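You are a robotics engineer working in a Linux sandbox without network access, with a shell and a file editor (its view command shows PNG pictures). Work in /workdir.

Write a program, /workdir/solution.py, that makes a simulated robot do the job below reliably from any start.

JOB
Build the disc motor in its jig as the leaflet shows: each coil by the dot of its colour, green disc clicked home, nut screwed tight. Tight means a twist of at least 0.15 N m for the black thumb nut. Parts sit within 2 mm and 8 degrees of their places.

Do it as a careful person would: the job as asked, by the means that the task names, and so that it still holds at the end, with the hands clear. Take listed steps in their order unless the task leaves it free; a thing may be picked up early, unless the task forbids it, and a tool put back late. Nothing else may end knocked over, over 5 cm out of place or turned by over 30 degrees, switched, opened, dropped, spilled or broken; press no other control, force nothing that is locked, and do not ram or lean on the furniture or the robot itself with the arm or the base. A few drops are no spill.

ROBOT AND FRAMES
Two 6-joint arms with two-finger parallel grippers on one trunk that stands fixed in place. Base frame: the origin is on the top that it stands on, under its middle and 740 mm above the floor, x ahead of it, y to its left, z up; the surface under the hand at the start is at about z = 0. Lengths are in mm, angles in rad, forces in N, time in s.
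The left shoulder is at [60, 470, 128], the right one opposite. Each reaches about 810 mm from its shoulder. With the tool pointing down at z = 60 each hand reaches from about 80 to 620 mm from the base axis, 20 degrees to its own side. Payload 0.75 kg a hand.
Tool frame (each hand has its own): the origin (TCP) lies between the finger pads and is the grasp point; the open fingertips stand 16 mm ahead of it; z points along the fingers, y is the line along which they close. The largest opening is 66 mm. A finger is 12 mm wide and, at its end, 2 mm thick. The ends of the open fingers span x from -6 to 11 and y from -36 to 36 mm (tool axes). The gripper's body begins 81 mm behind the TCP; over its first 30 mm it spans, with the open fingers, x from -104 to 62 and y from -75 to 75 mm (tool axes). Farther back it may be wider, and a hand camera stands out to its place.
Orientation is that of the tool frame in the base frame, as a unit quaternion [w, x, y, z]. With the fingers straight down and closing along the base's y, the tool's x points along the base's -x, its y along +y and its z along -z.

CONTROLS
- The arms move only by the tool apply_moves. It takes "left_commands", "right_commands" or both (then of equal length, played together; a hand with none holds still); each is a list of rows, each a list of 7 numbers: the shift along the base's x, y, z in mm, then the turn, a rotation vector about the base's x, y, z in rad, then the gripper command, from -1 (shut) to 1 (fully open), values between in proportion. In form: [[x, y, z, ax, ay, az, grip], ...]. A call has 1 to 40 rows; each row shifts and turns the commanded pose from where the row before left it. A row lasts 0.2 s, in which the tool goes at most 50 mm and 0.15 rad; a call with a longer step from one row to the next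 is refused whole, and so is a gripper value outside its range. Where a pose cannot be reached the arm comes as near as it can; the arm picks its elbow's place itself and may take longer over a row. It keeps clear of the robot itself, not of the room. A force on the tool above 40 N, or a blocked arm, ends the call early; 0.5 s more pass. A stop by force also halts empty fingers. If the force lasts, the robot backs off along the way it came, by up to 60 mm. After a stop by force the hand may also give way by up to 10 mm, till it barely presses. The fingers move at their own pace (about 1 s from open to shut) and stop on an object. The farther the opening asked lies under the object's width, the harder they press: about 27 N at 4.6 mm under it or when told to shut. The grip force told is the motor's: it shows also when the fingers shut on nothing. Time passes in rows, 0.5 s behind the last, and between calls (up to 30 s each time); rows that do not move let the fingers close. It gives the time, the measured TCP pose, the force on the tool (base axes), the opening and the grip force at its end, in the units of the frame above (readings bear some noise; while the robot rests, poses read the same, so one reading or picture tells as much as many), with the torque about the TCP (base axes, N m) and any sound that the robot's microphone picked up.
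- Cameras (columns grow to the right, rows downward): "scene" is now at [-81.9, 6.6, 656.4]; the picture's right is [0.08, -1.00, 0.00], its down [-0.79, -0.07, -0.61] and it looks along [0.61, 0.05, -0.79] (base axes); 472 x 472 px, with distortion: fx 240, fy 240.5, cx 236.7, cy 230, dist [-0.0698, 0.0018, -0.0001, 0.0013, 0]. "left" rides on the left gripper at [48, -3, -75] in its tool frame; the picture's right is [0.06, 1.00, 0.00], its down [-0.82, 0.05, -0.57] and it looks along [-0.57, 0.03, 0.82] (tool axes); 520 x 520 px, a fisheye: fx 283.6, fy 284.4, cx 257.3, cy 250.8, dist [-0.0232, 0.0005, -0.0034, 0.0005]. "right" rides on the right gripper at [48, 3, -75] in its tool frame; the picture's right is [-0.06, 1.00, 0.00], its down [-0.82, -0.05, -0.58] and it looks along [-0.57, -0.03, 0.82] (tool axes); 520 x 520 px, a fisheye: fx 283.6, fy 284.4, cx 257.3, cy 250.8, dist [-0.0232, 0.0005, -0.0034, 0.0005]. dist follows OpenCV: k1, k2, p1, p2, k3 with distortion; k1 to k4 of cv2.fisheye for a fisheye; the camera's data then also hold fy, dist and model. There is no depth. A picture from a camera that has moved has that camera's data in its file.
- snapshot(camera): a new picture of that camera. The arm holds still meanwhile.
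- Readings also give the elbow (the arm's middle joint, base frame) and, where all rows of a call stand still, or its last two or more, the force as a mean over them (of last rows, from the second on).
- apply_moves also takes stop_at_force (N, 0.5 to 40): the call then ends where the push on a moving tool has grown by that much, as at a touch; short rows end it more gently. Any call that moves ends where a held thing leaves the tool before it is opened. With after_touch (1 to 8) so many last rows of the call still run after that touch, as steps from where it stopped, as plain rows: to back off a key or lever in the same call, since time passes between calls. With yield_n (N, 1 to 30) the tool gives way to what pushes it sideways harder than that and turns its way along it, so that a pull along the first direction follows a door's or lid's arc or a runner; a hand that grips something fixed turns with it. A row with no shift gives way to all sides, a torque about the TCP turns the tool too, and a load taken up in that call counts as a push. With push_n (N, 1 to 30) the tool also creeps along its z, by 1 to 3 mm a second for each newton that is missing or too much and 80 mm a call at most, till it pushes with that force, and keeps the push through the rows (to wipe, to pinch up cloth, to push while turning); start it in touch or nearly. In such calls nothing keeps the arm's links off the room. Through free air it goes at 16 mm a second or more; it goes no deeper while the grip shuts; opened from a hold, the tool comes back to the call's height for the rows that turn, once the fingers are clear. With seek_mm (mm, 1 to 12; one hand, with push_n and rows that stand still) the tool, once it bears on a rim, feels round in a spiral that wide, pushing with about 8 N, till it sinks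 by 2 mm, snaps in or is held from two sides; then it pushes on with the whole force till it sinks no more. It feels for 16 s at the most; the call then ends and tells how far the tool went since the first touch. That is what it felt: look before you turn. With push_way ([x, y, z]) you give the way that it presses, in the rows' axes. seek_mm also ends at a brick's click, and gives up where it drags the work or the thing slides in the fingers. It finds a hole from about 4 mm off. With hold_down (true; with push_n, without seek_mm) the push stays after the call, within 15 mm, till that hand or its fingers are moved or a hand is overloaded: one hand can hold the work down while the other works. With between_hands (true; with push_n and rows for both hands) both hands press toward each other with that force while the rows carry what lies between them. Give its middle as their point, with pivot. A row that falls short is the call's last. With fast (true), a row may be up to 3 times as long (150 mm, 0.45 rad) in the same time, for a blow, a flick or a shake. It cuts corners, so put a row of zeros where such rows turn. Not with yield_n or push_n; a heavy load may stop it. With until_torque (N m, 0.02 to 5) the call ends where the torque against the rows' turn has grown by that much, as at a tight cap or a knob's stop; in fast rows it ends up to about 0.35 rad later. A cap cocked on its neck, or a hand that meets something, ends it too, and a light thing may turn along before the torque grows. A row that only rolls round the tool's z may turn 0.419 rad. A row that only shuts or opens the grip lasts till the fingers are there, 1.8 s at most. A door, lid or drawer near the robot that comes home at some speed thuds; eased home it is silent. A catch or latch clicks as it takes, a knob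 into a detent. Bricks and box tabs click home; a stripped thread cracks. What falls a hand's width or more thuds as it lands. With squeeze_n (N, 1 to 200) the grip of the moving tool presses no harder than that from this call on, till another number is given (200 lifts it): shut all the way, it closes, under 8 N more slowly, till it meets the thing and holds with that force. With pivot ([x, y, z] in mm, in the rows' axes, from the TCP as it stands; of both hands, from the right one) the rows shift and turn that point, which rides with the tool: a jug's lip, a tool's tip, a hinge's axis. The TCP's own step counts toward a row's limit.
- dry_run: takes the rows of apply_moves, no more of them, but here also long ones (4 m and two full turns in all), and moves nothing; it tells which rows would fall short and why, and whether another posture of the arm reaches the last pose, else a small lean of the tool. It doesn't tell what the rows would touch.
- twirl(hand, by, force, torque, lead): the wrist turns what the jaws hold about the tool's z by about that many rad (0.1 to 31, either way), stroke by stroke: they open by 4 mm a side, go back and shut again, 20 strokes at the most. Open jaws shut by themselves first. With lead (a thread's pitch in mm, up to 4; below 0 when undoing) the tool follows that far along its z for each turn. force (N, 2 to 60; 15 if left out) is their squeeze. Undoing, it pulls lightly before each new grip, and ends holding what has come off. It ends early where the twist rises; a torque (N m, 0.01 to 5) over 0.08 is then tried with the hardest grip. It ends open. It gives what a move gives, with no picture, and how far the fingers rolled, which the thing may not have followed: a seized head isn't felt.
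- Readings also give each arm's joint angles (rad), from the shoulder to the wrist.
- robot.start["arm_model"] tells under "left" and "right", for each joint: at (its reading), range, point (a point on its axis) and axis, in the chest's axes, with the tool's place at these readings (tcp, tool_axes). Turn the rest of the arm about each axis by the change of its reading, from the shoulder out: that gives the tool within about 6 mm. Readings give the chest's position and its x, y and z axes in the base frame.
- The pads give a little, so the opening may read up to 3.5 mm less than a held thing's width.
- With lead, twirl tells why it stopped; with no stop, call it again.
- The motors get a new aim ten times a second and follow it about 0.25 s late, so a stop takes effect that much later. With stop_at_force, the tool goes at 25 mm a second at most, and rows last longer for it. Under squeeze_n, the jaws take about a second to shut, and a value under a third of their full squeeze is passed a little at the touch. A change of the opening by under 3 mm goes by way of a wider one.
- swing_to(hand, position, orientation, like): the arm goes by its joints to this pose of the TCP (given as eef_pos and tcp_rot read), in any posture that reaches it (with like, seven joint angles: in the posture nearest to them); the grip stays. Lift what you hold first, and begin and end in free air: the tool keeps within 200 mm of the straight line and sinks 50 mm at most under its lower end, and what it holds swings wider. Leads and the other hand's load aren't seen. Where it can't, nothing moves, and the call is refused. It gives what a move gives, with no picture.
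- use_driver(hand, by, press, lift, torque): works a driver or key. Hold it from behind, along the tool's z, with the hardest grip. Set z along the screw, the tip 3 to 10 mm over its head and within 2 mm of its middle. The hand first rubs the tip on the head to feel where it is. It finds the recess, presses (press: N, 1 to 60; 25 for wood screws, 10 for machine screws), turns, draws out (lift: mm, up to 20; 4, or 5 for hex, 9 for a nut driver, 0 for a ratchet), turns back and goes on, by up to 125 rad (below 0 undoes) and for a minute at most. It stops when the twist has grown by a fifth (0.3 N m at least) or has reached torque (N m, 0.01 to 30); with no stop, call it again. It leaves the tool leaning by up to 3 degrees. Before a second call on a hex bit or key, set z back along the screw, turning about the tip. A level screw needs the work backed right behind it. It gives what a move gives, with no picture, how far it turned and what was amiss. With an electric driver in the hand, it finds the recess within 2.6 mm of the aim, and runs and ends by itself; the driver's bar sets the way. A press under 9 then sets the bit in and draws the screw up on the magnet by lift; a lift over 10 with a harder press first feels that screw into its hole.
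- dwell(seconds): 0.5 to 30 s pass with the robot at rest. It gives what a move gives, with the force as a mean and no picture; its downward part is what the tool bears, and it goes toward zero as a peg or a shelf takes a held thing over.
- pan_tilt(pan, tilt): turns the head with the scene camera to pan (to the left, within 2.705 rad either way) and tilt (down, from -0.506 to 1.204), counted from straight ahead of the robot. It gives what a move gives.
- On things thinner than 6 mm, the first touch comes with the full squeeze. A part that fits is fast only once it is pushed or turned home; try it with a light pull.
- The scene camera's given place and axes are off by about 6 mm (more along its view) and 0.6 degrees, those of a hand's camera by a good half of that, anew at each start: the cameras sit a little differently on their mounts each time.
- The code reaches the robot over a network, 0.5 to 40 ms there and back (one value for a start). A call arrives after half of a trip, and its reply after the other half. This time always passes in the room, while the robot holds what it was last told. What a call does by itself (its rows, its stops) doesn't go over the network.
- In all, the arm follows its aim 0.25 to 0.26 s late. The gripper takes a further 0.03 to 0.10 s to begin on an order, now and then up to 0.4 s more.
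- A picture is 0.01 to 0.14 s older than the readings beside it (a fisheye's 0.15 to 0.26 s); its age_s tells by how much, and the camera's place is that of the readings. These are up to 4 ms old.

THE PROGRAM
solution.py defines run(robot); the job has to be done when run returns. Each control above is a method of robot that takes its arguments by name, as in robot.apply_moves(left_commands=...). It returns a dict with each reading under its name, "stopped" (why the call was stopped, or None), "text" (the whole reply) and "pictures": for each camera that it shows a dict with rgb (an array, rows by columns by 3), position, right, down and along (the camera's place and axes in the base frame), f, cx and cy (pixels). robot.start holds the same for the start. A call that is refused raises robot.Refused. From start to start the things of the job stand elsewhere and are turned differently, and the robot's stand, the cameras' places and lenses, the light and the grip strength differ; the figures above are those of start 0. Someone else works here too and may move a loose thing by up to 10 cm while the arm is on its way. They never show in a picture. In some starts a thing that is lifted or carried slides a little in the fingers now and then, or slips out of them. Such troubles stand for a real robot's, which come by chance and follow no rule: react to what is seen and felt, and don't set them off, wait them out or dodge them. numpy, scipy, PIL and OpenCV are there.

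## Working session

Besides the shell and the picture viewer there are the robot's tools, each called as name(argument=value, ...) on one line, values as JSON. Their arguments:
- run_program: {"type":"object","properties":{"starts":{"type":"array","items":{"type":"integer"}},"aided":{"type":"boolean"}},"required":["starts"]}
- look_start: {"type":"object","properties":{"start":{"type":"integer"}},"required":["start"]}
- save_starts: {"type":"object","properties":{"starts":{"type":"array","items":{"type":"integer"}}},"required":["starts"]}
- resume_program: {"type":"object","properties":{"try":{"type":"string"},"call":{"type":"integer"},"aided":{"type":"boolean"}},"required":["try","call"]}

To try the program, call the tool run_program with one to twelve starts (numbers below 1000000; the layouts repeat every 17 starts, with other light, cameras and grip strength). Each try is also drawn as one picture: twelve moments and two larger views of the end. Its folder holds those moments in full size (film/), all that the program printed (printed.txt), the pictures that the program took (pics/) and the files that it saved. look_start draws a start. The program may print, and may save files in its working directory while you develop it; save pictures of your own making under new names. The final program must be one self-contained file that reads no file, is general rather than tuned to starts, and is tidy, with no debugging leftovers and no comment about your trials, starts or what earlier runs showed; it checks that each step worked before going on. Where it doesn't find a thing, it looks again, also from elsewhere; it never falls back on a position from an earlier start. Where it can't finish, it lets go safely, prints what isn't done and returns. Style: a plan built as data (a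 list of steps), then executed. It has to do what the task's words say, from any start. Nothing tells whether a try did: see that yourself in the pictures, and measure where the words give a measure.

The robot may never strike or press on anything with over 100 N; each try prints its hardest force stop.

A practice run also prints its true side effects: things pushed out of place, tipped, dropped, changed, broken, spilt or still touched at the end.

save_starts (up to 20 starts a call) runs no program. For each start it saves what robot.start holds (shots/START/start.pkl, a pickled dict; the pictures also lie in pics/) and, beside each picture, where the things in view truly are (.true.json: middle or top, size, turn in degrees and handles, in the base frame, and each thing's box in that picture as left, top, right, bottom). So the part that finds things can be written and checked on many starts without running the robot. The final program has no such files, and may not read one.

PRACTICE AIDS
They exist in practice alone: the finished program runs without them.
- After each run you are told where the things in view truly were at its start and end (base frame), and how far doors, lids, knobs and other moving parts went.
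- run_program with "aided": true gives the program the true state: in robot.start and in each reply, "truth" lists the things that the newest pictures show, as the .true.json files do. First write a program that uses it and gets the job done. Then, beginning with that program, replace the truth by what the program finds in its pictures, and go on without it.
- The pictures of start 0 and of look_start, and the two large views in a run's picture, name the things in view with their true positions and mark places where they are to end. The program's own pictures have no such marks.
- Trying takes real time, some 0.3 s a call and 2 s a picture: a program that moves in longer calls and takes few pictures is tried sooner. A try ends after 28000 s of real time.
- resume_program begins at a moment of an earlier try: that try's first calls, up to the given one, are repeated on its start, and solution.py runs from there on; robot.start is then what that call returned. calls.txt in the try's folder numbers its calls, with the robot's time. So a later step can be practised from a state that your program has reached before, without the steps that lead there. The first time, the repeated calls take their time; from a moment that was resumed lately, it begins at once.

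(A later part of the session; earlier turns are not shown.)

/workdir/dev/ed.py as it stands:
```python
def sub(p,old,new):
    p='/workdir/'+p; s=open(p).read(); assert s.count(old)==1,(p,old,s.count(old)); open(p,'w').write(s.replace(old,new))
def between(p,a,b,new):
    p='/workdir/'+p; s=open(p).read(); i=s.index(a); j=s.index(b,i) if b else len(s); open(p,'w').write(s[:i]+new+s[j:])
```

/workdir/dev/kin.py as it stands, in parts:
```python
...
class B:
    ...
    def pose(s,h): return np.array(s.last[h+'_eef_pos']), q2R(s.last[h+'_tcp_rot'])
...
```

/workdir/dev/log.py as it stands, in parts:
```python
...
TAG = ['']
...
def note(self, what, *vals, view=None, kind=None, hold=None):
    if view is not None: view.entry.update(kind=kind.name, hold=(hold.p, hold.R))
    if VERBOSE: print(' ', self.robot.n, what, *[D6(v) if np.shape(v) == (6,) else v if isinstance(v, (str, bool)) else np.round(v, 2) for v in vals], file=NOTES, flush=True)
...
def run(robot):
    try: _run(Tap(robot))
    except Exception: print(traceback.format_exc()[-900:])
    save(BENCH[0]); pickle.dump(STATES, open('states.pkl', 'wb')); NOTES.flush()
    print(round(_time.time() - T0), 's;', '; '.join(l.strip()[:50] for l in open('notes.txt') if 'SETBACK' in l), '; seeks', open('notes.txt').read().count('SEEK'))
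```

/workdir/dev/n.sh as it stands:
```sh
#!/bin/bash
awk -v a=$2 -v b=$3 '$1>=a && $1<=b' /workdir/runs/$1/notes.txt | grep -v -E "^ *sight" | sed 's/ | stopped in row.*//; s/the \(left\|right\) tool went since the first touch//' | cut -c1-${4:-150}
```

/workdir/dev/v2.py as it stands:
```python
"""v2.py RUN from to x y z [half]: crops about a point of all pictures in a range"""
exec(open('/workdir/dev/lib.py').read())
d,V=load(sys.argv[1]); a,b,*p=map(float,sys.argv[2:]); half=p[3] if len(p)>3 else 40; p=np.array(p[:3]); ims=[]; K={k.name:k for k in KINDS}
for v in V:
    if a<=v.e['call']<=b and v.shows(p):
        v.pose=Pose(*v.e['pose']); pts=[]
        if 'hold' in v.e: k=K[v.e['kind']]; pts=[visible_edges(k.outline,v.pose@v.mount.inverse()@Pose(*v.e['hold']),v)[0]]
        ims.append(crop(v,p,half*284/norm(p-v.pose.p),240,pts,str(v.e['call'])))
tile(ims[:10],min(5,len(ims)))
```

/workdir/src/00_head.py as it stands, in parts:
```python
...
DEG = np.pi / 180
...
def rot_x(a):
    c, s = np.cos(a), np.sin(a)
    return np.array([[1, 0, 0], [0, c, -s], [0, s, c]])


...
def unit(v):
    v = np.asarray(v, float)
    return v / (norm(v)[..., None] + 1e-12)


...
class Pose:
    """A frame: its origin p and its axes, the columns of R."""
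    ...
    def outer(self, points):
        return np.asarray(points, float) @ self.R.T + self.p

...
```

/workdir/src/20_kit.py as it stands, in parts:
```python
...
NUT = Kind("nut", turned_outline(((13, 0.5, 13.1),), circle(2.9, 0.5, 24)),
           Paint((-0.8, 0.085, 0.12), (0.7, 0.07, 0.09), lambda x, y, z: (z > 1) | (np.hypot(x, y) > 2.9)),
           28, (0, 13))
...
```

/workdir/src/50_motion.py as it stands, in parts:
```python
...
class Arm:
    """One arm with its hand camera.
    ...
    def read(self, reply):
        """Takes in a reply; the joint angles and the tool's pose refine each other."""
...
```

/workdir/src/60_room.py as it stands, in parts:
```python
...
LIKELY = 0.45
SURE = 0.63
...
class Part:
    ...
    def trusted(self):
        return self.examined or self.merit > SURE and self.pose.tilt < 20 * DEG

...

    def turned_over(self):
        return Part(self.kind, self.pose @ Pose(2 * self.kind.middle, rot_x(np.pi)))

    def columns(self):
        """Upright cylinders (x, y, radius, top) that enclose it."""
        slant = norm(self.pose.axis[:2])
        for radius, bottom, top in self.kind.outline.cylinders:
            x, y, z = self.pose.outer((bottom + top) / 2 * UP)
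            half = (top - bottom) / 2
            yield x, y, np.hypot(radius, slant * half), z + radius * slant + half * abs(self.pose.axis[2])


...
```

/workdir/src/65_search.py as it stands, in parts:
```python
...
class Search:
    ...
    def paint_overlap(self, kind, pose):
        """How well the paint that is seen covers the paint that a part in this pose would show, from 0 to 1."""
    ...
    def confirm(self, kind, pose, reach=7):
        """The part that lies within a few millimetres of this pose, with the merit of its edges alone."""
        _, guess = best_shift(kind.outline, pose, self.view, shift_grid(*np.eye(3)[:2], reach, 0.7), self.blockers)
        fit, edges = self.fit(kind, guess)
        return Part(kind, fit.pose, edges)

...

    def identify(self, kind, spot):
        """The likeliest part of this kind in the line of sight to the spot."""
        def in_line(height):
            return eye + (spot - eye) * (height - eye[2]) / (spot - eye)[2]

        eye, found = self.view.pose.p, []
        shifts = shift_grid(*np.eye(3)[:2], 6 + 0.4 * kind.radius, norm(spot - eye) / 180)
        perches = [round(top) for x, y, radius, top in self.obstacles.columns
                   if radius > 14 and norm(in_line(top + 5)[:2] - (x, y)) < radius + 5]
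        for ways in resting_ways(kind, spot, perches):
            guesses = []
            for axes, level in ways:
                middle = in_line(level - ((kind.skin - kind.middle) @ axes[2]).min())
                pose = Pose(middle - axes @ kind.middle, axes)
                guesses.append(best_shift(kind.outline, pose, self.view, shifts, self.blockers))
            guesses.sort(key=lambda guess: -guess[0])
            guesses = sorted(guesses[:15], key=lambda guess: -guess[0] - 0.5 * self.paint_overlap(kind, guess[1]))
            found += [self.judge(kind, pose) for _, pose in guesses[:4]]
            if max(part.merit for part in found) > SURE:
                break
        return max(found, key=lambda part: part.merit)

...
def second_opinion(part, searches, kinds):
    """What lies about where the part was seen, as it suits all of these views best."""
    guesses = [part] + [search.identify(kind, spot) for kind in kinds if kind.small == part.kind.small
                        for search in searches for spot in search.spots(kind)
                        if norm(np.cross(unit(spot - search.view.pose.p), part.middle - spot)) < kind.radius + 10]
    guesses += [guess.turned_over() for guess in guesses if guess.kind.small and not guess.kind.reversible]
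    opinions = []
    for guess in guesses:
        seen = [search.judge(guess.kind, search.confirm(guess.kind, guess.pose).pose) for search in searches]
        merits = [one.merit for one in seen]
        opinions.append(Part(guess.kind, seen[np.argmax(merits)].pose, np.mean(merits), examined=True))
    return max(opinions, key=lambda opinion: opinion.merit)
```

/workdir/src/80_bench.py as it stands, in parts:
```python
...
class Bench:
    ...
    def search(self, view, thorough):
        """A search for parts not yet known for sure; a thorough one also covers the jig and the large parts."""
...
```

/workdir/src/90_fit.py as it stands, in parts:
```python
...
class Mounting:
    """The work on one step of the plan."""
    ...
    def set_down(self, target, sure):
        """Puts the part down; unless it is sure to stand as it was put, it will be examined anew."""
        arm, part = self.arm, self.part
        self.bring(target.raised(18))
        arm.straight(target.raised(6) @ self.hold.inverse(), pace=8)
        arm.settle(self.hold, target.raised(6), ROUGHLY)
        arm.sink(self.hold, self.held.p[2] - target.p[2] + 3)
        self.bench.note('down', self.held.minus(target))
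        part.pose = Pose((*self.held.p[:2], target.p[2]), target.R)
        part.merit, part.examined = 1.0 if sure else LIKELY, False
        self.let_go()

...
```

```bash
cd /workdir && cat > /tmp/e6.py <<'E'
exec(open('/workdir/dev/ed.py').read())
F='src/90_fit.py'; S='src/65_search.py'
sub(S,'''    guesses += [guess.turned_over() for guess in guesses if guess.kind.small and not guess.kind.reversible]
''','')
sub(S,'''    return max(opinions, key=lambda opinion: opinion.merit)
''','''    best = max(opinions, key=lambda opinion: opinion.merit)
    if best.kind.small and not best.kind.reversible:
        best.pose = max((best.pose, best.pose @ Pose(2 * best.kind.middle, rot_x(np.pi))),
                        key=lambda pose: sum(search.face_evidence(best.kind, pose) for search in searches))
    return best
''')
sub(S,'''    def identify(''','''    def face_evidence(self, kind, pose):
        """How much speaks for a part lying this way round; a view of its rim alone says nothing."""
        fit, _ = self.fit(kind, self.confirm(kind, pose).pose)
        facing = abs(fit.pose.axis @ unit(fit.pose.p - self.view.pose.p))
        return facing * (fit.evidence + 100 * self.paint_overlap(kind, fit.pose))

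    def identify(''')
between('src/60_room.py','    def turned_over','    def columns','')
sub('src/60_room.py','''        return self.examined or self.merit > SURE and self.pose.tilt < 20 * DEG''','''        """Whether it needs no closer look; the nut's two faces differ too little from afar."""
        return self.examined or self.merit > SURE and self.pose.tilt < 20 * DEG and self.kind is not NUT''')
sub(F,'1.0 if sure else LIKELY, False','1.0 if sure else LIKELY, sure')
E
python /tmp/e6.py; cat > dev/drop.py <<'E'
RNG = np.random.default_rng(); DROP = [0]
_bring = Mounting.bring
def bring(self, target):
    DROP[0] = not getattr(self, 'dropped', 0) and RNG.random() < (0.3 if self.kind.keyed else 0.5)
    self.dropped = getattr(self, 'dropped', 0) or DROP[0]
    return _bring(self, target)
Mounting.bring = bring
_send2 = Arm.send
def send2(self, aims, **k):
    if not DROP[0]: return _send2(self, aims, **k)
    DROP[0] = 0; i = RNG.integers(1, max(len(aims) - 4, 2))
    _send2(self, aims[:i]); self.grip = self.opening + 9; _send2(self, aims[i:i + 3]); self.grip = 0; _send2(self, 2 * [self.aim])
    BENCH[0].note('SETBACK DROP', TAG[0][:4]); return False
Arm.send = send2
CAP = 3300
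E
sed -i "s/l.strip()\[:50\] for l in open('notes.txt') if 'SETBACK' in l/l.strip().replace('SETBACK ', '')[:32] for l in open('notes.txt') if 'SETBACK' in l/" dev/log.py
OMP_NUM_THREADS=1 python dev/x1.py 028_start{21,28} | cut -c10-; python dev/build.py log.py drop.py
```

```text
21 175 yellow coil 0.00 0 -> yellow coil [-118.   83.   27.] 88 148 0.60 6s
21 371 nut 0.54 180 -> nut [ 43. 312.   7.] 179 -1 0.72 1s
21 392 nut 0.00 0 -> nut [-108.  140.   28.] 92 31 0.37 2s
21 404 nut 0.00 0 -> nut [-107.  144.   28.] 90 32 0.39 2s
21 410 nut 0.00 0 -> nut [-107.  140.   28.] 93 32 0.42 2s
28 78 yellow coil 0.00 0 -> yellow coil [-161.   76.   12.] 89 -173 0.62 5s
28 204 yellow coil 0.00 0 -> yellow coil [-158.   74.   12.] 89 -172 0.61 7s
28 231 yellow coil 0.00 0 -> yellow coil [-164.   74.   12.] 89 -172 0.60 5s
28 252 yellow coil 0.00 0 -> yellow coil [-163.   74.   12.] 90 -172 0.59 4s
1959 lines
```

```bash
cd /workdir && python - <<'E'
exec(open('/workdir/dev/ed.py').read())
sub('src/65_search.py','abs(fit.pose.axis @ unit(fit.pose.p - self.view.pose.p))','abs(pose.axis @ unit(pose.outer(kind.middle) - self.view.pose.p))')
E
OMP_NUM_THREADS=1 python dev/x1.py 028_start{21,28} | cut -c10-; python dev/build.py log.py drop.py
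```

```text
21 175 yellow coil 0.00 0 -> yellow coil [-118.   83.   27.] 88 148 0.60 7s
21 371 nut 0.54 180 -> nut [ 43. 312.   7.] 179 -1 0.72 1s
21 392 nut 0.00 0 -> nut [-108.  140.   28.] 88 -149 0.37 2s
21 404 nut 0.00 0 -> nut [-107.  144.   28.] 90 -148 0.39 2s
21 410 nut 0.00 0 -> nut [-107.  140.   28.] 87 -148 0.42 2s
28 78 yellow coil 0.00 0 -> yellow coil [-161.   76.   12.] 89 -173 0.62 5s
28 204 yellow coil 0.00 0 -> yellow coil [-158.   74.   12.] 89 -172 0.61 7s
28 231 yellow coil 0.00 0 -> yellow coil [-164.   74.   12.] 89 -172 0.60 6s
28 252 yellow coil 0.00 0 -> yellow coil [-163.   74.   12.] 90 -172 0.59 4s
1959 lines
```

run_program(starts=[4,3,7,9,12,15,6,5,11,16], aided=true)

```text
start 4: the program ran to its end; ended at 1372 s after 722 calls; force stops 0; side effects: none; picture: runs/029_start4/film.png
truly, at the start (base frame, mm): red motor coil middle [393.0, 59.0, 25.0], turned 73.0 degrees; yellow motor coil middle [199.0, 126.0, 25.0], turned -18.0 degrees; blue motor coil middle [309.0, 45.0, 25.0], turned -90.0 degrees; red motor coil middle [268.0, 179.0, 25.0], turned 159.0 degrees; yellow motor coil middle [154.0, 41.0, 16.0], turned -179.0 degrees; blue motor coil middle [398.0, 108.0, 25.0], turned -18.0 degrees; steel thrust bearing middle [140.0, -140.0, 5.0], turned -13.0 degrees; motor rotor middle [375.0, -303.0, 33.0], turned -164.0 degrees; brass collar middle [249.0, 95.0, 20.0], turned -6.0 degrees; green contact disc middle [192.0, -285.0, 22.0], turned -69.0 degrees; black thumb nut middle [352.0, 237.0, 7.0], turned 15.0 degrees; motor stator middle [309.0, -75.0, 58.0], turned -90.0 degrees; motor board middle [309.0, -75.0, 12.0], turned -90.0 degrees; motor leaflet middle [575.0, -86.0, 133.0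], turned -92.0 degrees; blue work shirt middle [276.0, 388.0, 44.0], its own corners (two of the hem, then the upper outer ends) [[183.0, 380.0, 3.0], [286.0, 406.0, 2.0], [195.0, 264.0, 12.0], [208.0, 447.0, 1.0]], the middle of its top edge [384.0, 356.0, 5.0], 12% lying open
truly, at the end (base frame, mm): red motor coil middle [310.0, -114.0, 35.0], turned 90.0 degrees; yellow motor coil middle [344.0, -95.0, 35.0], turned -30.0 degrees; red motor coil middle [309.0, -35.0, 35.0], turned 90.0 degrees; yellow motor coil middle [275.0, -54.0, 35.0], turned 150.0 degrees; blue motor coil middle [275.0, -95.0, 35.0], turned -150.0 degrees; motor rotor middle [310.0, -74.0, 65.0], turned -135.0 degrees; brass collar middle [309.0, -75.0, 87.0], turned -6.0 degrees; green contact disc middle [310.0, -74.0, 51.0], turned -9.0 degrees; black thumb nut middle [310.0, -74.0, 99.0], turned 75.0 degrees; blue work shirt middle [276.0, 388.0, 44.0], its own corners (two of the hem, then the upper outer ends) [[183.0, 380.0, 3.0], [286.0, 406.0, 2.0], [195.0, 264.0, 12.0], [208.0, 447.0, 1.0]], the middle of its top edge [384.0, 356.0, 5.0], 12% lying open; grey work shirt middle [288.0, -521.0, 46.0], its own corners (two of the hem, then the upper outer ends) [[383.0, -563.0, 2.0], [354.0, -545.0, 2.0], [385.0, -481.0, 31.0], [383.0, -494.0, 4.0]], the middle of its top edge [230.0, -499.0, 80.0], 12% lying open; motor stator middle [310.0, -74.0, 58.0], turned -90.0 degrees; motor board middle [309.0, -75.0, 12.0], turned -90.0 degrees
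The motor is built and its nut is tight.
2581 s; 60 it slid in the fingers; 113 DROP yell; 113 the left arm was stopped on ; 174 DROP blue; 174 the right arm was stopped on; 197 it slid in the fingers; 280 DROP yell; 280 the right arm was stopped on; 402 DROP bear; 402 the right arm was stopped on; 502 it slid in the fingers; 530 it slid in the fingers; 562 DROP coll; 562 the right arm was stopped on; 642 DROP nut; 642 the right arm was stopped on ; seeks 6

start 3: the program ran to its end; ended at 1015 s after 530 calls; force stops 0; side effects: none; picture: runs/029_start3/film.png
truly, at the start (base frame, mm): red motor coil middle [423.0, -2.0, 25.0], turned -94.0 degrees; yellow motor coil middle [256.0, 116.0, 25.0], turned -70.0 degrees; blue motor coil middle [321.0, 32.0, 25.0], turned 96.0 degrees; red motor coil middle [312.0, 82.0, 25.0], turned 136.0 degrees; yellow motor coil middle [177.0, 46.0, 25.0], turned 142.0 degrees; blue motor coil middle [357.0, 137.0, 25.0], turned 31.0 degrees; steel thrust bearing middle [171.0, 114.0, 20.0], turned 27.0 degrees; motor rotor middle [378.0, -306.0, 32.0], turned -138.0 degrees; brass collar middle [215.0, -1.0, 20.0], turned -35.0 degrees; green contact disc middle [179.0, -284.0, 22.0], turned 101.0 degrees; black thumb nut middle [427.0, 172.0, 22.0], turned -147.0 degrees; motor stator middle [309.0, -75.0, 58.0], turned -90.0 degrees; motor board middle [309.0, -75.0, 12.0], turned -90.0 degrees; blue work shirt middle [276.0, 387.0, 44.0], its own corners (two of the hem, then the upper outer ends) [[183.0, 380.0, 3.0], [286.0, 405.0, 2.0], [195.0, 264.0, 12.0], [208.0, 447.0, 1.0]], the middle of its top edge [384.0, 356.0, 5.0], 12% lying open; motor leaflet middle [579.0, -51.0, 133.0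], turned -92.0 degrees
truly, at the end (base frame, mm): red motor coil middle [309.0, -115.0, 35.0], turned -90.0 degrees; yellow motor coil middle [274.0, -56.0, 35.0], turned -30.0 degrees; red motor coil middle [308.0, -35.0, 35.0], turned 90.0 degrees; yellow motor coil middle [343.0, -96.0, 35.0], turned 150.0 degrees; blue motor coil middle [274.0, -96.0, 35.0], turned 31.0 degrees; motor rotor middle [309.0, -75.0, 65.0], turned -105.0 degrees; brass collar middle [308.0, -76.0, 87.0], turned 12.0 degrees; green contact disc middle [309.0, -76.0, 51.0], turned 74.0 degrees; black thumb nut middle [309.0, -76.0, 99.0], turned 160.0 degrees; blue work shirt middle [276.0, 387.0, 44.0], its own corners (two of the hem, then the upper outer ends) [[183.0, 380.0, 3.0], [286.0, 405.0, 2.0], [195.0, 264.0, 12.0], [208.0, 447.0, 1.0]], the middle of its top edge [384.0, 356.0, 5.0], 12% lying open; grey work shirt middle [288.0, -521.0, 46.0], its own corners (two of the hem, then the upper outer ends) [[383.0, -563.0, 2.0], [354.0, -545.0, 2.0], [385.0, -482.0, 31.0], [383.0, -494.0, 4.0]], the middle of its top edge [230.0, -499.0, 80.0], 12% lying open; motor stator middle [309.0, -76.0, 58.0], turned -90.0 degrees; motor board middle [309.0, -75.0, 12.0], turned -90.0 degrees
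The motor is built and its nut is tight.
1972 s; 103 DROP blue; 103 the right arm was stopped on; 164 it is no longer where it was; 178 DROP yell; 178 the left arm was stopped on ; 273 DROP blue; 273 the right arm was stopped on; 322 DROP gree; 322 the right arm was stopped on; 449 DROP nut; 449 the left arm was stopped on  ; seeks 4

start 7: the program ran to its end; ended at 890 s after 466 calls; force stops 0; side effects: none; picture: runs/029_start7/film.png
truly, at the start (base frame, mm): red motor coil middle [409.0, 14.0, 25.0], turned 50.0 degrees; yellow motor coil middle [204.0, 129.0, 25.0], turned 90.0 degrees; blue motor coil middle [355.0, 45.0, 25.0], turned -173.0 degrees; red motor coil middle [286.0, 102.0, 25.0], turned 57.0 degrees; yellow motor coil middle [211.0, -3.0, 25.0], turned 77.0 degrees; blue motor coil middle [428.0, 122.0, 25.0], turned 155.0 degrees; steel thrust bearing middle [187.0, -45.0, 20.0], turned 89.0 degrees; motor rotor middle [381.0, -240.0, 32.0], turned -90.0 degrees; brass collar middle [225.0, 177.0, 20.0], turned -15.0 degrees; green contact disc middle [173.0, -242.0, 22.0], turned -108.0 degrees; black thumb nut middle [382.0, 194.0, 22.0], turned 47.0 degrees; motor stator middle [309.0, -75.0, 58.0], turned -90.0 degrees; motor board middle [309.0, -75.0, 12.0], turned -90.0 degrees; motor leaflet middle [569.0, -73.0, 133.0], turned -88.0 degrees; blue work shirt middle [276.0, 387.0, 44.0], its own corners (two of the hem, then the upper outer ends) [[183.0, 380.0, 3.0], [286.0, 405.0, 2.0], [195.0, 264.0, 12.0], [208.0, 447.0, 1.0]], the middle of its top edge [384.0, 356.0, 5.0], 12% lying open
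truly, at the end (base frame, mm): red motor coil middle [308.0, -115.0, 35.0], turned 90.0 degrees; yellow motor coil middle [343.0, -96.0, 35.0], turned 150.0 degrees; yellow motor coil middle [274.0, -56.0, 35.0], turned -30.0 degrees; blue motor coil middle [274.0, -96.0, 35.0], turned 30.0 degrees; motor rotor middle [308.0, -76.0, 65.0], turned -60.0 degrees; brass collar middle [308.0, -76.0, 87.0], turned -90.0 degrees; green contact disc middle [309.0, -76.0, 51.0], turned -48.0 degrees; black thumb nut middle [309.0, -76.0, 99.0], turned 38.0 degrees; blue work shirt middle [276.0, 387.0, 44.0], its own corners (two of the hem, then the upper outer ends) [[183.0, 380.0, 3.0], [286.0, 405.0, 2.0], [195.0, 264.0, 12.0], [208.0, 447.0, 1.0]], the middle of its top edge [384.0, 356.0, 5.0], 12% lying open; grey work shirt middle [288.0, -521.0, 46.0], its own corners (two of the hem, then the upper outer ends) [[383.0, -563.0, 2.0], [354.0, -545.0, 2.0], [385.0, -482.0, 31.0], [383.0, -494.0, 4.0]], the middle of its top edge [230.0, -499.0, 80.0], 12% lying open; motor stator middle [309.0, -76.0, 58.0], turned -90.0 degrees; motor board middle [309.0, -75.0, 12.0], turned -90.0 degrees
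The motor is built and its nut is tight.
1709 s; 133 DROP red; 133 the left arm was stopped on ; 251 DROP bear; 251 the right arm was stopped on; 381 DROP nut; 381 the right arm was stopped on ; seeks 4

start 9: the program ran to its end; ended at 1343 s after 477 calls; force stops 0; side effects: none; picture: runs/029_start9/film.png
truly, at the start (base frame, mm): red motor coil middle [453.0, 16.0, 25.0], turned 88.0 degrees; yellow motor coil middle [258.0, 103.0, 25.0], turned 88.0 degrees; blue motor coil middle [340.0, 79.0, 25.0], turned 123.0 degrees; red motor coil middle [305.0, 149.0, 25.0], turned -33.0 degrees; yellow motor coil middle [244.0, -19.0, 25.0], turned 122.0 degrees; blue motor coil middle [454.0, 128.0, 25.0], turned -73.0 degrees; steel thrust bearing middle [456.0, 65.0, 20.0], turned -2.0 degrees; motor rotor middle [431.0, -240.0, 32.0], turned -90.0 degrees; brass collar middle [208.0, 103.0, 5.0], turned 165.0 degrees; green contact disc middle [245.0, -289.0, 22.0], turned 176.0 degrees; black thumb nut middle [394.0, 168.0, 22.0], turned 162.0 degrees; motor stator middle [359.0, -75.0, 58.0], turned -90.0 degrees; motor board middle [359.0, -75.0, 12.0], turned -90.0 degrees; blue work shirt middle [326.0, 388.0, 44.0], its own corners (two of the hem, then the upper outer ends) [[233.0, 380.0, 3.0], [336.0, 405.0, 2.0], [245.0, 264.0, 12.0], [258.0, 447.0, 1.0]], the middle of its top edge [434.0, 356.0, 5.0], 12% lying open; motor leaflet middle [627.0, -53.0, 133.0], turned -87.0 degrees
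truly, at the end (base frame, mm): red motor coil middle [359.0, -115.0, 35.0], turned 89.0 degrees; yellow motor coil middle [258.0, 103.0, 25.0], turned 88.0 degrees; blue motor coil middle [340.0, 79.0, 25.0], turned 123.0 degrees; red motor coil middle [360.0, -53.0, 38.0], turned 10.0 degrees; yellow motor coil middle [394.0, -94.0, 35.0], turned -30.0 degrees; blue motor coil middle [394.0, -55.0, 35.0], turned -150.0 degrees; steel thrust bearing middle [456.0, 65.0, 20.0], turned -2.0 degrees; motor rotor middle [431.0, -240.0, 32.0], turned -90.0 degrees; brass collar middle [208.0, 103.0, 5.0], turned 165.0 degrees; green contact disc middle [245.0, -289.0, 22.0], turned 176.0 degrees; black thumb nut middle [394.0, 168.0, 22.0], turned 162.0 degrees; blue work shirt middle [326.0, 388.0, 44.0], its own corners (two of the hem, then the upper outer ends) [[233.0, 380.0, 3.0], [336.0, 405.0, 2.0], [245.0, 264.0, 12.0], [258.0, 447.0, 1.0]], the middle of its top edge [434.0, 356.0, 5.0], 12% lying open; grey work shirt middle [338.0, -521.0, 46.0], its own corners (two of the hem, then the upper outer ends) [[433.0, -563.0, 2.0], [404.0, -545.0, 2.0], [435.0, -482.0, 31.0], [433.0, -494.0, 4.0]], the middle of its top edge [280.0, -499.0, 80.0], 12% lying open; motor stator middle [359.0, -75.0, 58.0], turned -90.0 degrees; motor board middle [359.0, -75.0, 12.0], turned -90.0 degrees
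Stopped at the red coil: no loose red coil is to be seen.
Not done: red coil, yellow coil, blue coil, green disc, bearing, rotor, collar, nut
2352 s; 161 it is no longer where it was; 169 it is no longer where it was; 175 there is no way to take it a; 183 it is no longer where it was; 199 it is no longer where it was; 211 it is no longer where it was; 227 there is no way to take it a; 277 there is no way to take it a; 284 there is no way to take it a; 290 there is no way to take it a; 296 there is no way to take it a; 306 there is no way to take it a; 316 there is no way to take it a; 359 it is not on its seat; 368 there is no way to take it a; 376 there is no way to take it a; 387 it is no longer where it was; 396 there is no way to take it a; 404 there is no way to take it a ; seeks 0

start 12: the program ran to its end; ended at 1196 s after 581 calls; force stops 0; side effects: none; picture: runs/029_start12/film.png
truly, at the start (base frame, mm): red motor coil middle [460.0, 83.0, 25.0], turned -177.0 degrees; yellow motor coil middle [277.0, 139.0, 25.0], turned -163.0 degrees; blue motor coil middle [359.0, 95.0, 25.0], turned -90.0 degrees; red motor coil middle [371.0, 168.0, 25.0], turned 34.0 degrees; yellow motor coil middle [255.0, 75.0, 25.0], turned -169.0 degrees; blue motor coil middle [429.0, 155.0, 25.0], turned -90.0 degrees; steel thrust bearing middle [483.0, 304.0, 5.0], turned 16.0 degrees; motor rotor middle [444.0, -184.0, 34.0], turned 156.0 degrees; brass collar middle [229.0, 136.0, 20.0], turned -23.0 degrees; green contact disc middle [232.0, -246.0, 22.0], turned 27.0 degrees; black thumb nut middle [462.0, 204.0, 22.0], turned -157.0 degrees; blue work shirt middle [325.0, 438.0, 44.0], its own corners (two of the hem, then the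 upper outer ends) [[233.0, 430.0, 3.0], [336.0, 456.0, 2.0], [245.0, 314.0, 12.0], [258.0, 497.0, 1.0]], the middle of its top edge [434.0, 406.0, 5.0], 12% lying open; motor stator middle [359.0, -25.0, 58.0], turned -90.0 degrees; motor board middle [359.0, -25.0, 12.0], turned -90.0 degrees; motor leaflet middle [629.0, -25.0, 133.0], turned -90.0 degrees
truly, at the end (base frame, mm): red motor coil middle [360.0, -65.0, 35.0], turned 90.0 degrees; yellow motor coil middle [325.0, -5.0, 35.0], turned 150.0 degrees; red motor coil middle [360.0, 15.0, 35.0], turned -90.0 degrees; yellow motor coil middle [394.0, -45.0, 35.0], turned -30.0 degrees; blue motor coil middle [325.0, -45.0, 35.0], turned 30.0 degrees; motor rotor middle [360.0, -25.0, 65.0], turned -154.0 degrees; brass collar middle [360.0, -25.0, 87.0], turned 0.0 degrees; green contact disc middle [360.0, -25.0, 51.0], turned 165.0 degrees; black thumb nut middle [360.0, -25.0, 99.0], turned -179.0 degrees; blue work shirt middle [325.0, 438.0, 44.0], its own corners (two of the hem, then the upper outer ends) [[233.0, 430.0, 3.0], [336.0, 456.0, 2.0], [245.0, 314.0, 12.0], [258.0, 497.0, 1.0]], the middle of its top edge [434.0, 406.0, 5.0], 12% lying open; grey work shirt middle [338.0, -471.0, 46.0], its own corners (two of the hem, then the upper outer ends) [[433.0, -513.0, 2.0], [404.0, -495.0, 2.0], [435.0, -431.0, 31.0], [433.0, -444.0, 4.0]], the middle of its top edge [280.0, -449.0, 80.0], 12% lying open
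The motor is built and its nut is tight.
2214 s; 112 DROP blue; 112 the left arm was stopped on ; 173 DROP yell; 173 the left arm was stopped on ; 212 DROP blue; 212 the right arm was stopped on; 310 DROP bear; 310 the left arm was stopped on ; 387 DROP coll; 387 the left arm was stopped on ; 441 DROP nut; 441 the left arm was stopped on ; 552 it does not tighten ; seeks 4

start 15: the program ran to its end; ended at 926 s after 494 calls; force stops 0; side effects: none; picture: runs/029_start15/film.png
truly, at the start (base frame, mm): red motor coil middle [429.0, 45.0, 25.0], turned -90.0 degrees; yellow motor coil middle [194.0, 80.0, 10.0], turned 40.0 degrees; blue motor coil middle [359.0, 45.0, 25.0], turned -90.0 degrees; red motor coil middle [380.0, 99.0, 25.0], turned 50.0 degrees; yellow motor coil middle [303.0, 64.0, 25.0], turned 163.0 degrees; blue motor coil middle [429.0, 105.0, 25.0], turned -90.0 degrees; steel thrust bearing middle [262.0, -18.0, 20.0], turned -52.0 degrees; motor rotor middle [431.0, -240.0, 32.0], turned -90.0 degrees; brass collar middle [476.0, 39.0, 20.0], turned -124.0 degrees; green contact disc middle [231.0, -238.0, 22.0], turned -138.0 degrees; black thumb nut middle [400.0, 156.0, 22.0], turned -25.0 degrees; motor stator middle [359.0, -75.0, 58.0], turned -90.0 degrees; blue work shirt middle [326.0, 388.0, 44.0], its own corners (two of the hem, then the upper outer ends) [[233.0, 380.0, 3.0], [336.0, 405.0, 2.0], [245.0, 264.0, 12.0], [258.0, 447.0, 1.0]], the middle of its top edge [434.0, 356.0, 5.0], 12% lying open; motor board middle [359.0, -75.0, 12.0], turned -90.0 degrees; motor leaflet middle [619.0, -72.0, 133.0], turned -88.0 degrees
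truly, at the end (base frame, mm): yellow motor coil middle [394.0, -94.0, 35.0], turned 150.0 degrees; blue motor coil middle [325.0, -94.0, 35.0], turned 30.0 degrees; red motor coil middle [359.0, -114.0, 35.0], turned 90.0 degrees; yellow motor coil middle [325.0, -55.0, 35.0], turned 150.0 degrees; motor rotor middle [359.0, -75.0, 65.0], turned -74.0 degrees; brass collar middle [360.0, -74.0, 87.0], turned -126.0 degrees; green contact disc middle [360.0, -75.0, 51.0], turned -138.0 degrees; black thumb nut middle [360.0, -75.0, 99.0], turned -67.0 degrees; blue work shirt middle [326.0, 388.0, 44.0], its own corners (two of the hem, then the upper outer ends) [[233.0, 380.0, 3.0], [336.0, 405.0, 2.0], [245.0, 264.0, 12.0], [258.0, 447.0, 1.0]], the middle of its top edge [434.0, 356.0, 5.0], 12% lying open; grey work shirt middle [338.0, -521.0, 46.0], its own corners (two of the hem, then the upper outer ends) [[433.0, -563.0, 2.0], [404.0, -545.0, 2.0], [435.0, -482.0, 31.0], [433.0, -494.0, 4.0]], the middle of its top edge [280.0, -499.0, 80.0], 12% lying open; motor stator middle [360.0, -75.0, 58.0], turned -90.0 degrees; motor board middle [359.0, -75.0, 12.0], turned -90.0 degrees
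The motor is built and its nut is tight.
1748 s; 122 DROP blue; 122 the left arm was stopped on ; 176 DROP red; 176 the left arm was stopped on  ; seeks 2

start 6: the program ran to its end; ended at 1054 s after 576 calls; force stops 0; side effects: none; picture: runs/029_start6/film.png
truly, at the start (base frame, mm): red motor coil middle [429.0, 45.0, 25.0], turned -90.0 degrees; yellow motor coil middle [322.0, 92.0, 25.0], turned -58.0 degrees; blue motor coil middle [359.0, 45.0, 25.0], turned -90.0 degrees; red motor coil middle [382.0, 125.0, 25.0], turned -14.0 degrees; yellow motor coil middle [235.0, 60.0, 25.0], turned 4.0 degrees; blue motor coil middle [472.0, 84.0, 25.0], turned -170.0 degrees; steel thrust bearing middle [233.0, 193.0, 20.0], turned 71.0 degrees; motor rotor middle [195.0, -34.0, 27.0], turned 78.0 degrees; brass collar middle [518.0, 204.0, 5.0], turned 122.0 degrees; green contact disc middle [337.0, -269.0, 22.0], turned -147.0 degrees; black thumb nut middle [461.0, 153.0, 22.0], turned -172.0 degrees; motor stator middle [359.0, -75.0, 58.0], turned -90.0 degrees; motor board middle [359.0, -75.0, 12.0], turned -90.0 degrees; blue work shirt middle [325.0, 388.0, 44.0], its own corners (two of the hem, then the upper outer ends) [[233.0, 380.0, 3.0], [336.0, 406.0, 2.0], [245.0, 264.0, 12.0], [258.0, 447.0, 1.0]], the middle of its top edge [434.0, 356.0, 5.0], 12% lying open; motor leaflet middle [615.0, -104.0, 133.0], turned -90.0 degrees
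truly, at the end (base frame, mm): red motor coil middle [360.0, -114.0, 35.0], turned -90.0 degrees; yellow motor coil middle [325.0, -55.0, 35.0], turned -30.0 degrees; blue motor coil middle [325.0, -95.0, 35.0], turned -150.0 degrees; red motor coil middle [360.0, -35.0, 35.0], turned -90.0 degrees; yellow motor coil middle [394.0, -94.0, 35.0], turned 150.0 degrees; motor rotor middle [359.0, -75.0, 65.0], turned -5.0 degrees; brass collar middle [360.0, -75.0, 87.0], turned 38.0 degrees; green contact disc middle [360.0, -74.0, 51.0], turned -117.0 degrees; black thumb nut middle [360.0, -74.0, 99.0], turned -48.0 degrees; blue work shirt middle [325.0, 388.0, 44.0], its own corners (two of the hem, then the upper outer ends) [[233.0, 380.0, 3.0], [336.0, 406.0, 2.0], [245.0, 264.0, 12.0], [258.0, 447.0, 1.0]], the middle of its top edge [434.0, 356.0, 5.0], 12% lying open; grey work shirt middle [338.0, -521.0, 46.0], its own corners (two of the hem, then the upper outer ends) [[433.0, -563.0, 2.0], [404.0, -545.0, 2.0], [435.0, -481.0, 31.0], [433.0, -494.0, 4.0]], the middle of its top edge [280.0, -499.0, 80.0], 12% lying open; motor stator middle [360.0, -74.0, 58.0], turned -90.0 degrees; motor board middle [359.0, -75.0, 12.0], turned -90.0 degrees
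The motor is built and its nut is tight.
1970 s; 218 DROP gree; 218 the right arm was stopped on; 263 DROP bear; 263 the left arm was stopped on ; 314 DROP roto; 314 the right arm was stopped on; 364 DROP coll; 364 the left arm was stopped on ; 377 the fingers do not get down ; 451 DROP nut; 451 the right arm was stopped on ; seeks 2

start 5: the program ran to its end; ended at 1643 s after 667 calls; force stops 0; side effects: none; picture: runs/029_start5/film.png
truly, at the start (base frame, mm): red motor coil middle [454.0, 8.0, 25.0], turned -164.0 degrees; yellow motor coil middle [228.0, 140.0, 25.0], turned -174.0 degrees; blue motor coil middle [379.0, 36.0, 25.0], turned 17.0 degrees; red motor coil middle [332.0, 97.0, 25.0], turned 162.0 degrees; yellow motor coil middle [289.0, 45.0, 25.0], turned -90.0 degrees; blue motor coil middle [404.0, 81.0, 25.0], turned -109.0 degrees; steel thrust bearing middle [475.0, 161.0, 20.0], turned 3.0 degrees; motor rotor middle [353.0, -268.0, 32.0], turned 81.0 degrees; brass collar middle [198.0, 187.0, 5.0], turned -141.0 degrees; green contact disc middle [202.0, -235.0, 18.0], turned -89.0 degrees; black thumb nut middle [472.0, 246.0, 7.0], turned -71.0 degrees; motor stator middle [359.0, -75.0, 58.0], turned -90.0 degrees; motor board middle [359.0, -75.0, 12.0], turned -90.0 degrees; motor leaflet middle [622.0, -79.0, 133.0], turned -87.0 degrees; blue work shirt middle [326.0, 388.0, 44.0], its own corners (two of the hem, then the upper outer ends) [[233.0, 380.0, 3.0], [336.0, 405.0, 2.0], [245.0, 264.0, 12.0], [258.0, 447.0, 1.0]], the middle of its top edge [434.0, 356.0, 5.0], 12% lying open
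truly, at the end (base frame, mm): red motor coil middle [359.0, -115.0, 35.0], turned -91.0 degrees; yellow motor coil middle [228.0, 140.0, 25.0], turned -174.0 degrees; blue motor coil middle [394.0, -55.0, 35.0], turned 29.0 degrees; red motor coil middle [358.0, -30.0, 48.0], turned -91.0 degrees; yellow motor coil middle [394.0, -95.0, 35.0], turned -30.0 degrees; blue motor coil middle [344.0, -56.0, 35.0], turned 2.0 degrees; steel thrust bearing middle [475.0, 161.0, 20.0], turned 3.0 degrees; motor rotor middle [353.0, -268.0, 32.0], turned 81.0 degrees; brass collar middle [198.0, 187.0, 5.0], turned -141.0 degrees; green contact disc middle [201.0, -235.0, 18.0], turned -89.0 degrees; black thumb nut middle [472.0, 246.0, 7.0], turned -71.0 degrees; motor stator middle [359.0, -75.0, 58.0], turned -90.0 degrees; motor board middle [359.0, -75.0, 12.0], turned -90.0 degrees; blue work shirt middle [326.0, 388.0, 44.0], its own corners (two of the hem, then the upper outer ends) [[233.0, 380.0, 3.0], [336.0, 405.0, 2.0], [245.0, 264.0, 12.0], [258.0, 447.0, 1.0]], the middle of its top edge [434.0, 356.0, 5.0], 12% lying open; motor leaflet middle [622.0, -79.0, 133.0], turned -87.0 degrees
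ny(map(shows_it_seated, further_views))):
                                                   ~~~^^^^^^^^^^^^^^^^^^^^^^^^^^^^^^^^^^^^^
  File "solution.py", line 1844, in <genexpr>
    further_views = (bench.look_at(self.arm, part.middle, 150, swing * DEG) for swing in (-50, 50))
                     ~~~~~~~~~~~~~^^^^^^^^^^^^^^^^^^^^^^^^^^^^^^^^^^^^^^^^^
  File "solution.py", line 1501, in look_at
    return arm.picture()
           ~~~~~~~~~~~^^
  File "solution.py", line 1881, in picture
    v = _picture(self); r = self.robot.last
  File "solution.py", line 833, in picture
    view = View(self.robot.snapshot(camera=self.side)["pictures"][self.side])
                ~~~~~~~~~~~~~~~~~~~^^^^^^^^^^^^^^^^^^
  File "solution.py", line 1877, in call
    if _time.time() - T0 > CAP: raise TimeoutError('dev cap')
                                ^^^^^^^^^^^^^^^^^^^^^^^^^^^^^
TimeoutError: dev cap

3305 s; 128 DROP blue; 128 the left arm was stopped on ; 140 there is no way to take it a; 150 there is no way to take it a; 158 there is no way to take it a; 168 there is no way to take it a; 178 there is no way to take it a; 188 there is no way to take it a; 198 there is no way to take it a; 208 there is no way to take it a; 323 DROP red; 323 the left arm was stopped on ; 354 it slid in the fingers; 388 it slid in the fingers; 428 it slid in the fingers; 486 it is not on its seat; 547 it does not go down to its s; 572 there is no way to go on wit; 599 there is no way to go on wit ; seeks 23

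start 11: the program ran to its end; ended at 1394 s after 695 calls; force stops 0; side effects: none; picture: runs/029_start11/film.png
truly, at the start (base frame, mm): red motor coil middle [462.0, -41.0, 25.0], turned 4.0 degrees; yellow motor coil middle [289.0, 105.0, 25.0], turned -90.0 degrees; blue motor coil middle [359.0, 45.0, 25.0], turned -90.0 degrees; red motor coil middle [359.0, 105.0, 25.0], turned -90.0 degrees; yellow motor coil middle [197.0, -1.0, 13.0], turned -83.0 degrees; blue motor coil middle [451.0, 60.0, 25.0], turned 51.0 degrees; steel thrust bearing middle [191.0, 60.0, 5.0], turned 56.0 degrees; motor rotor middle [433.0, -254.0, 34.0], turned 11.0 degrees; brass collar middle [333.0, 147.0, 20.0], turned -2.0 degrees; green contact disc middle [250.0, -299.0, 22.0], turned -173.0 degrees; black thumb nut middle [459.0, 169.0, 22.0], turned -5.0 degrees; motor stator middle [359.0, -75.0, 58.0], turned -90.0 degrees; motor board middle [359.0, -75.0, 12.0], turned -90.0 degrees; blue work shirt middle [326.0, 388.0, 44.0], its own corners (two of the hem, then the upper outer ends) [[233.0, 380.0, 3.0], [336.0, 405.0, 2.0], [245.0, 264.0, 12.0], [258.0, 447.0, 1.0]], the middle of its top edge [434.0, 356.0, 5.0], 12% lying open; motor leaflet middle [619.0, -78.0, 133.0], turned -90.0 degrees; grey work shirt middle [338.0, -521.0, 46.0], its own corners (two of the hem, then the upper outer ends) [[433.0, -563.0, 2.0], [404.0, -545.0, 2.0], [435.0, -482.0, 31.0], [433.0, -494.0, 4.0]], the middle of its top edge [280.0, -499.0, 80.0], 12% lying open
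truly, at the end (base frame, mm): red motor coil middle [361.0, -114.0, 35.0], turned 90.0 degrees; yellow motor coil middle [326.0, -54.0, 35.0], turned -30.0 degrees; red motor coil middle [361.0, -34.0, 35.0], turned -90.0 degrees; yellow motor coil middle [395.0, -94.0, 35.0], turned 150.0 degrees; blue motor coil middle [326.0, -94.0, 35.0], turned 31.0 degrees; motor rotor middle [361.0, -74.0, 65.0], turned 39.0 degrees; brass collar middle [361.0, -74.0, 87.0], turned 39.0 degrees; green contact disc middle [361.0, -74.0, 51.0], turned -62.0 degrees; black thumb nut middle [361.0, -74.0, 99.0], turned 45.0 degrees; blue work shirt middle [326.0, 388.0, 44.0], its own corners (two of the hem, then the upper outer ends) [[233.0, 380.0, 3.0], [336.0, 405.0, 2.0], [245.0, 264.0, 12.0], [258.0, 447.0, 1.0]], the middle of its top edge [434.0, 356.0, 5.0], 12% lying open; grey work shirt middle [338.0, -521.0, 46.0], its own corners (two of the hem, then the upper outer ends) [[433.0, -563.0, 2.0], [404.0, -545.0, 2.0], [435.0, -482.0, 31.0], [433.0, -494.0, 4.0]], the middle of its top edge [280.0, -499.0, 80.0], 12% lying open; motor stator middle [361.0, -74.0, 58.0], turned -90.0 degrees; motor board middle [361.0, -74.0, 12.0], turned -90.0 degrees
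The motor is built and its nut is tight.
2608 s; 56 DROP red; 56 the right arm was stopped on ; 127 it slid in the fingers; 132 DROP yell; 306 DROP yell; 306 the right arm was stopped on; 346 DROP blue; 346 the right arm was stopped on; 397 DROP gree; 397 the right arm was stopped on; 441 DROP bear; 441 the right arm was stopped on; 490 DROP roto; 490 the right arm was stopped on; 586 DROP nut; 586 the right arm was stopped on; 674 it does not tighten ; seeks 6

start 16: the program ran to its end; ended at 1051 s after 546 calls; force stops 0; side effects: none; picture: runs/029_start16/film.png
truly, at the start (base frame, mm): red motor coil middle [457.0, 32.0, 25.0], turned 141.0 degrees; yellow motor coil middle [234.0, 123.0, 25.0], turned 169.0 degrees; blue motor coil middle [346.0, 73.0, 25.0], turned -156.0 degrees; red motor coil middle [362.0, 130.0, 25.0], turned -73.0 degrees; yellow motor coil middle [238.0, 55.0, 25.0], turned -71.0 degrees; blue motor coil middle [429.0, 105.0, 25.0], turned -90.0 degrees; steel thrust bearing middle [374.0, 179.0, 20.0], turned 54.0 degrees; motor rotor middle [431.0, -240.0, 32.0], turned -90.0 degrees; brass collar middle [240.0, -42.0, 20.0], turned 92.0 degrees; green contact disc middle [205.0, -243.0, 18.0], turned -159.0 degrees; black thumb nut middle [478.0, 218.0, 7.0], turned 100.0 degrees; blue work shirt middle [326.0, 388.0, 44.0], its own corners (two of the hem, then the upper outer ends) [[233.0, 380.0, 3.0], [336.0, 405.0, 2.0], [245.0, 264.0, 12.0], [258.0, 447.0, 1.0]], the middle of its top edge [434.0, 356.0, 5.0], 12% lying open; motor stator middle [359.0, -75.0, 58.0], turned -90.0 degrees; motor board middle [359.0, -75.0, 12.0], turned -90.0 degrees; motor leaflet middle [629.0, -120.0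, 133.0], turned -91.0 degrees
truly, at the end (base frame, mm): red motor coil middle [359.0, -116.0, 35.0], turned 93.0 degrees; yellow motor coil middle [324.0, -55.0, 35.0], turned 150.0 degrees; blue motor coil middle [324.0, -95.0, 35.0], turned -150.0 degrees; yellow motor coil middle [393.0, -95.0, 35.0], turned -30.0 degrees; motor rotor middle [358.0, -75.0, 65.0], turned -59.0 degrees; brass collar middle [358.0, -76.0, 87.0], turned 160.0 degrees; green contact disc middle [359.0, -76.0, 51.0], turned -145.0 degrees; black thumb nut middle [359.0, -76.0, 99.0], turned 46.0 degrees; blue work shirt middle [326.0, 388.0, 44.0], its own corners (two of the hem, then the upper outer ends) [[233.0, 380.0, 3.0], [336.0, 405.0, 2.0], [245.0, 264.0, 12.0], [258.0, 447.0, 1.0]], the middle of its top edge [434.0, 356.0, 5.0], 12% lying open; grey work shirt middle [338.0, -521.0, 46.0], its own corners (two of the hem, then the upper outer ends) [[433.0, -563.0, 2.0], [404.0, -545.0, 2.0], [435.0, -482.0, 31.0], [433.0, -494.0, 4.0]], the middle of its top edge [280.0, -499.0, 80.0], 12% lying open; motor stator middle [359.0, -76.0, 58.0], turned -90.0 degrees; motor board middle [359.0, -75.0, 12.0], turned -90.0 degrees
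The motor is built and its nut is tight.
2082 s; 113 DROP blue; 113 the left arm was stopped on ; 188 it is no longer where it was; 250 DROP gree; 250 the right arm was stopped on; 295 DROP bear; 295 the left arm was stopped on ; 369 DROP coll; 369 the right arm was stopped on; 435 DROP nut; 435 the right arm was stopped on ; seeks 8
```

```bash
cd /workdir; dev/n.sh 029_start9 0 362 110 | grep -E 'seen|SETB|==|STEP|check' | awk '$1>40 || /red/' | head -48; python dev/v2.py 029_start9 140 230 -54 224 25 60
```

```text
  35 seen red coil [-29.5 226.3  24.5] 0.35 0.58 False
  35 seen red coil [-29.5 226.2  24.5] 0.28 0.59 False
  37 seen red coil [ 93.4 104.   24.4] 0.24 0.52 False
  39 seen red coil [-50.4 234.8  24.5] 0.36 0.56 False
  39 seen red coil [-50.4 234.7  24.5] 0.36 0.56 False
  39 seen red coil [-50.4 234.8  24.5] 0.42 0.56 False
  41 seen red coil [-53.2 244.9  10. ] 0.67 0.6 False
  41 seen red coil [-49.9 251.   24.4] 0.2 0.49 False
  41 seen nut [ 38.1 254.5   6.8] 0.16 0.56 False
  41 STEP red coil 299
  53 seen red coil [-50.4 230.2  19.9] 4.26 0.75 True
  57 seen red coil [94.5 94.3 24.6] 1.22 0.53 True
  57 == red coil right 1.79 slant 24.0 True [94.5 94.3 24.6] [  0. -40.  25.]
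  80 check [ 0.6  0.6  0.8  0.2 -0.2 -1.4] 0.65
  80 STEP yellow coil 432
  85 seen yellow coil [-96.4 184.   25.2] 3.92 0.44 True
  89 seen yellow coil [-98.5 183.6  25.5] 5.6 0.71 True
  89 == yellow coil right 0.0 slant 0.0 False [-115.4   57.9   24.5] [-180.    70.     0.1]
  117 seen yellow coil [-182.    70.8    9.5] 0.5 0.79 True
  117 == yellow coil right 0.32 slant 12.0 True [-182.    70.8    9.5] [ 34.6 -20.   25. ]
  146 check [ 0.2  0.2  0.7 -0.2 -0.  -0.2] 0.82
  146 STEP blue coil 617
  151 seen blue coil [ 95.5 210.7  19.5] 2.17 0.59 True
  159 seen blue coil [-18.3 158.9  24.7] 1.44 0.6 True
  159 == blue coil left 4.7 slant 42.0 True [-18.3 158.9  24.7] [34.6 20.  25. ]
  161 SETBACK it is no longer where it was seen
  163 seen blue coil [-15.5 165.9  24.5] 0.45 0.57 False
  163 seen bearing [-128.2   68.1   12.1] 78.46 0.51 False
  163 seen nut [ 52.5 246.5  21.3] 0.17 0.48 False
  163 seen nut [ 52.5 246.5  21.3] 0.17 0.48 False
  167 seen blue coil [-16.9 158.9  25.1] 3.29 0.68 True
  167 == blue coil left 4.69 slant 42.0 True [-16.9 158.9  25.1] [34.6 20.  25. ]
  169 SETBACK it is no longer where it was seen
  171 seen blue coil [-15.  166.1  24.5] 0.3 0.57 False
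  171 seen blue coil [-15.  166.1  24.5] 0.37 0.57 False
  171 seen blue coil [-15.1 166.1  24.5] 0.39 0.57 False
  171 seen nut [ 47.3 247.4  28.1] 84.86 0.48 False
  175 seen blue coil [-16.3 162.2  19.1] 1.82 0.61 True
  175 SETBACK there is no way to take it as it lies
  177 seen nut [ 47.1 247.9  28.3] 44.74 0.66 False
  181 seen blue coil [125.3 197.8  24.4] 0.24 0.49 False
  181 seen blue coil [ -8.8 158.3  24.6] 0.93 0.64 False
  181 == blue coil left 4.71 slant 42.0 True [ -8.8 158.3  24.6] [34.6 20.  25. ]
  183 SETBACK it is no longer where it was seen
  185 seen yellow coil [-91.5 198.   24.5] 0.38 0.58 False
  193 seen blue coil [124.3 198.6  24.5] 0.44 0.49 False
  193 seen blue coil [124.3 198.6  24.5] 0.45 0.49 False
  193 seen blue coil [ -8.8 158.7  24.6] 0.79 0.62 False
```

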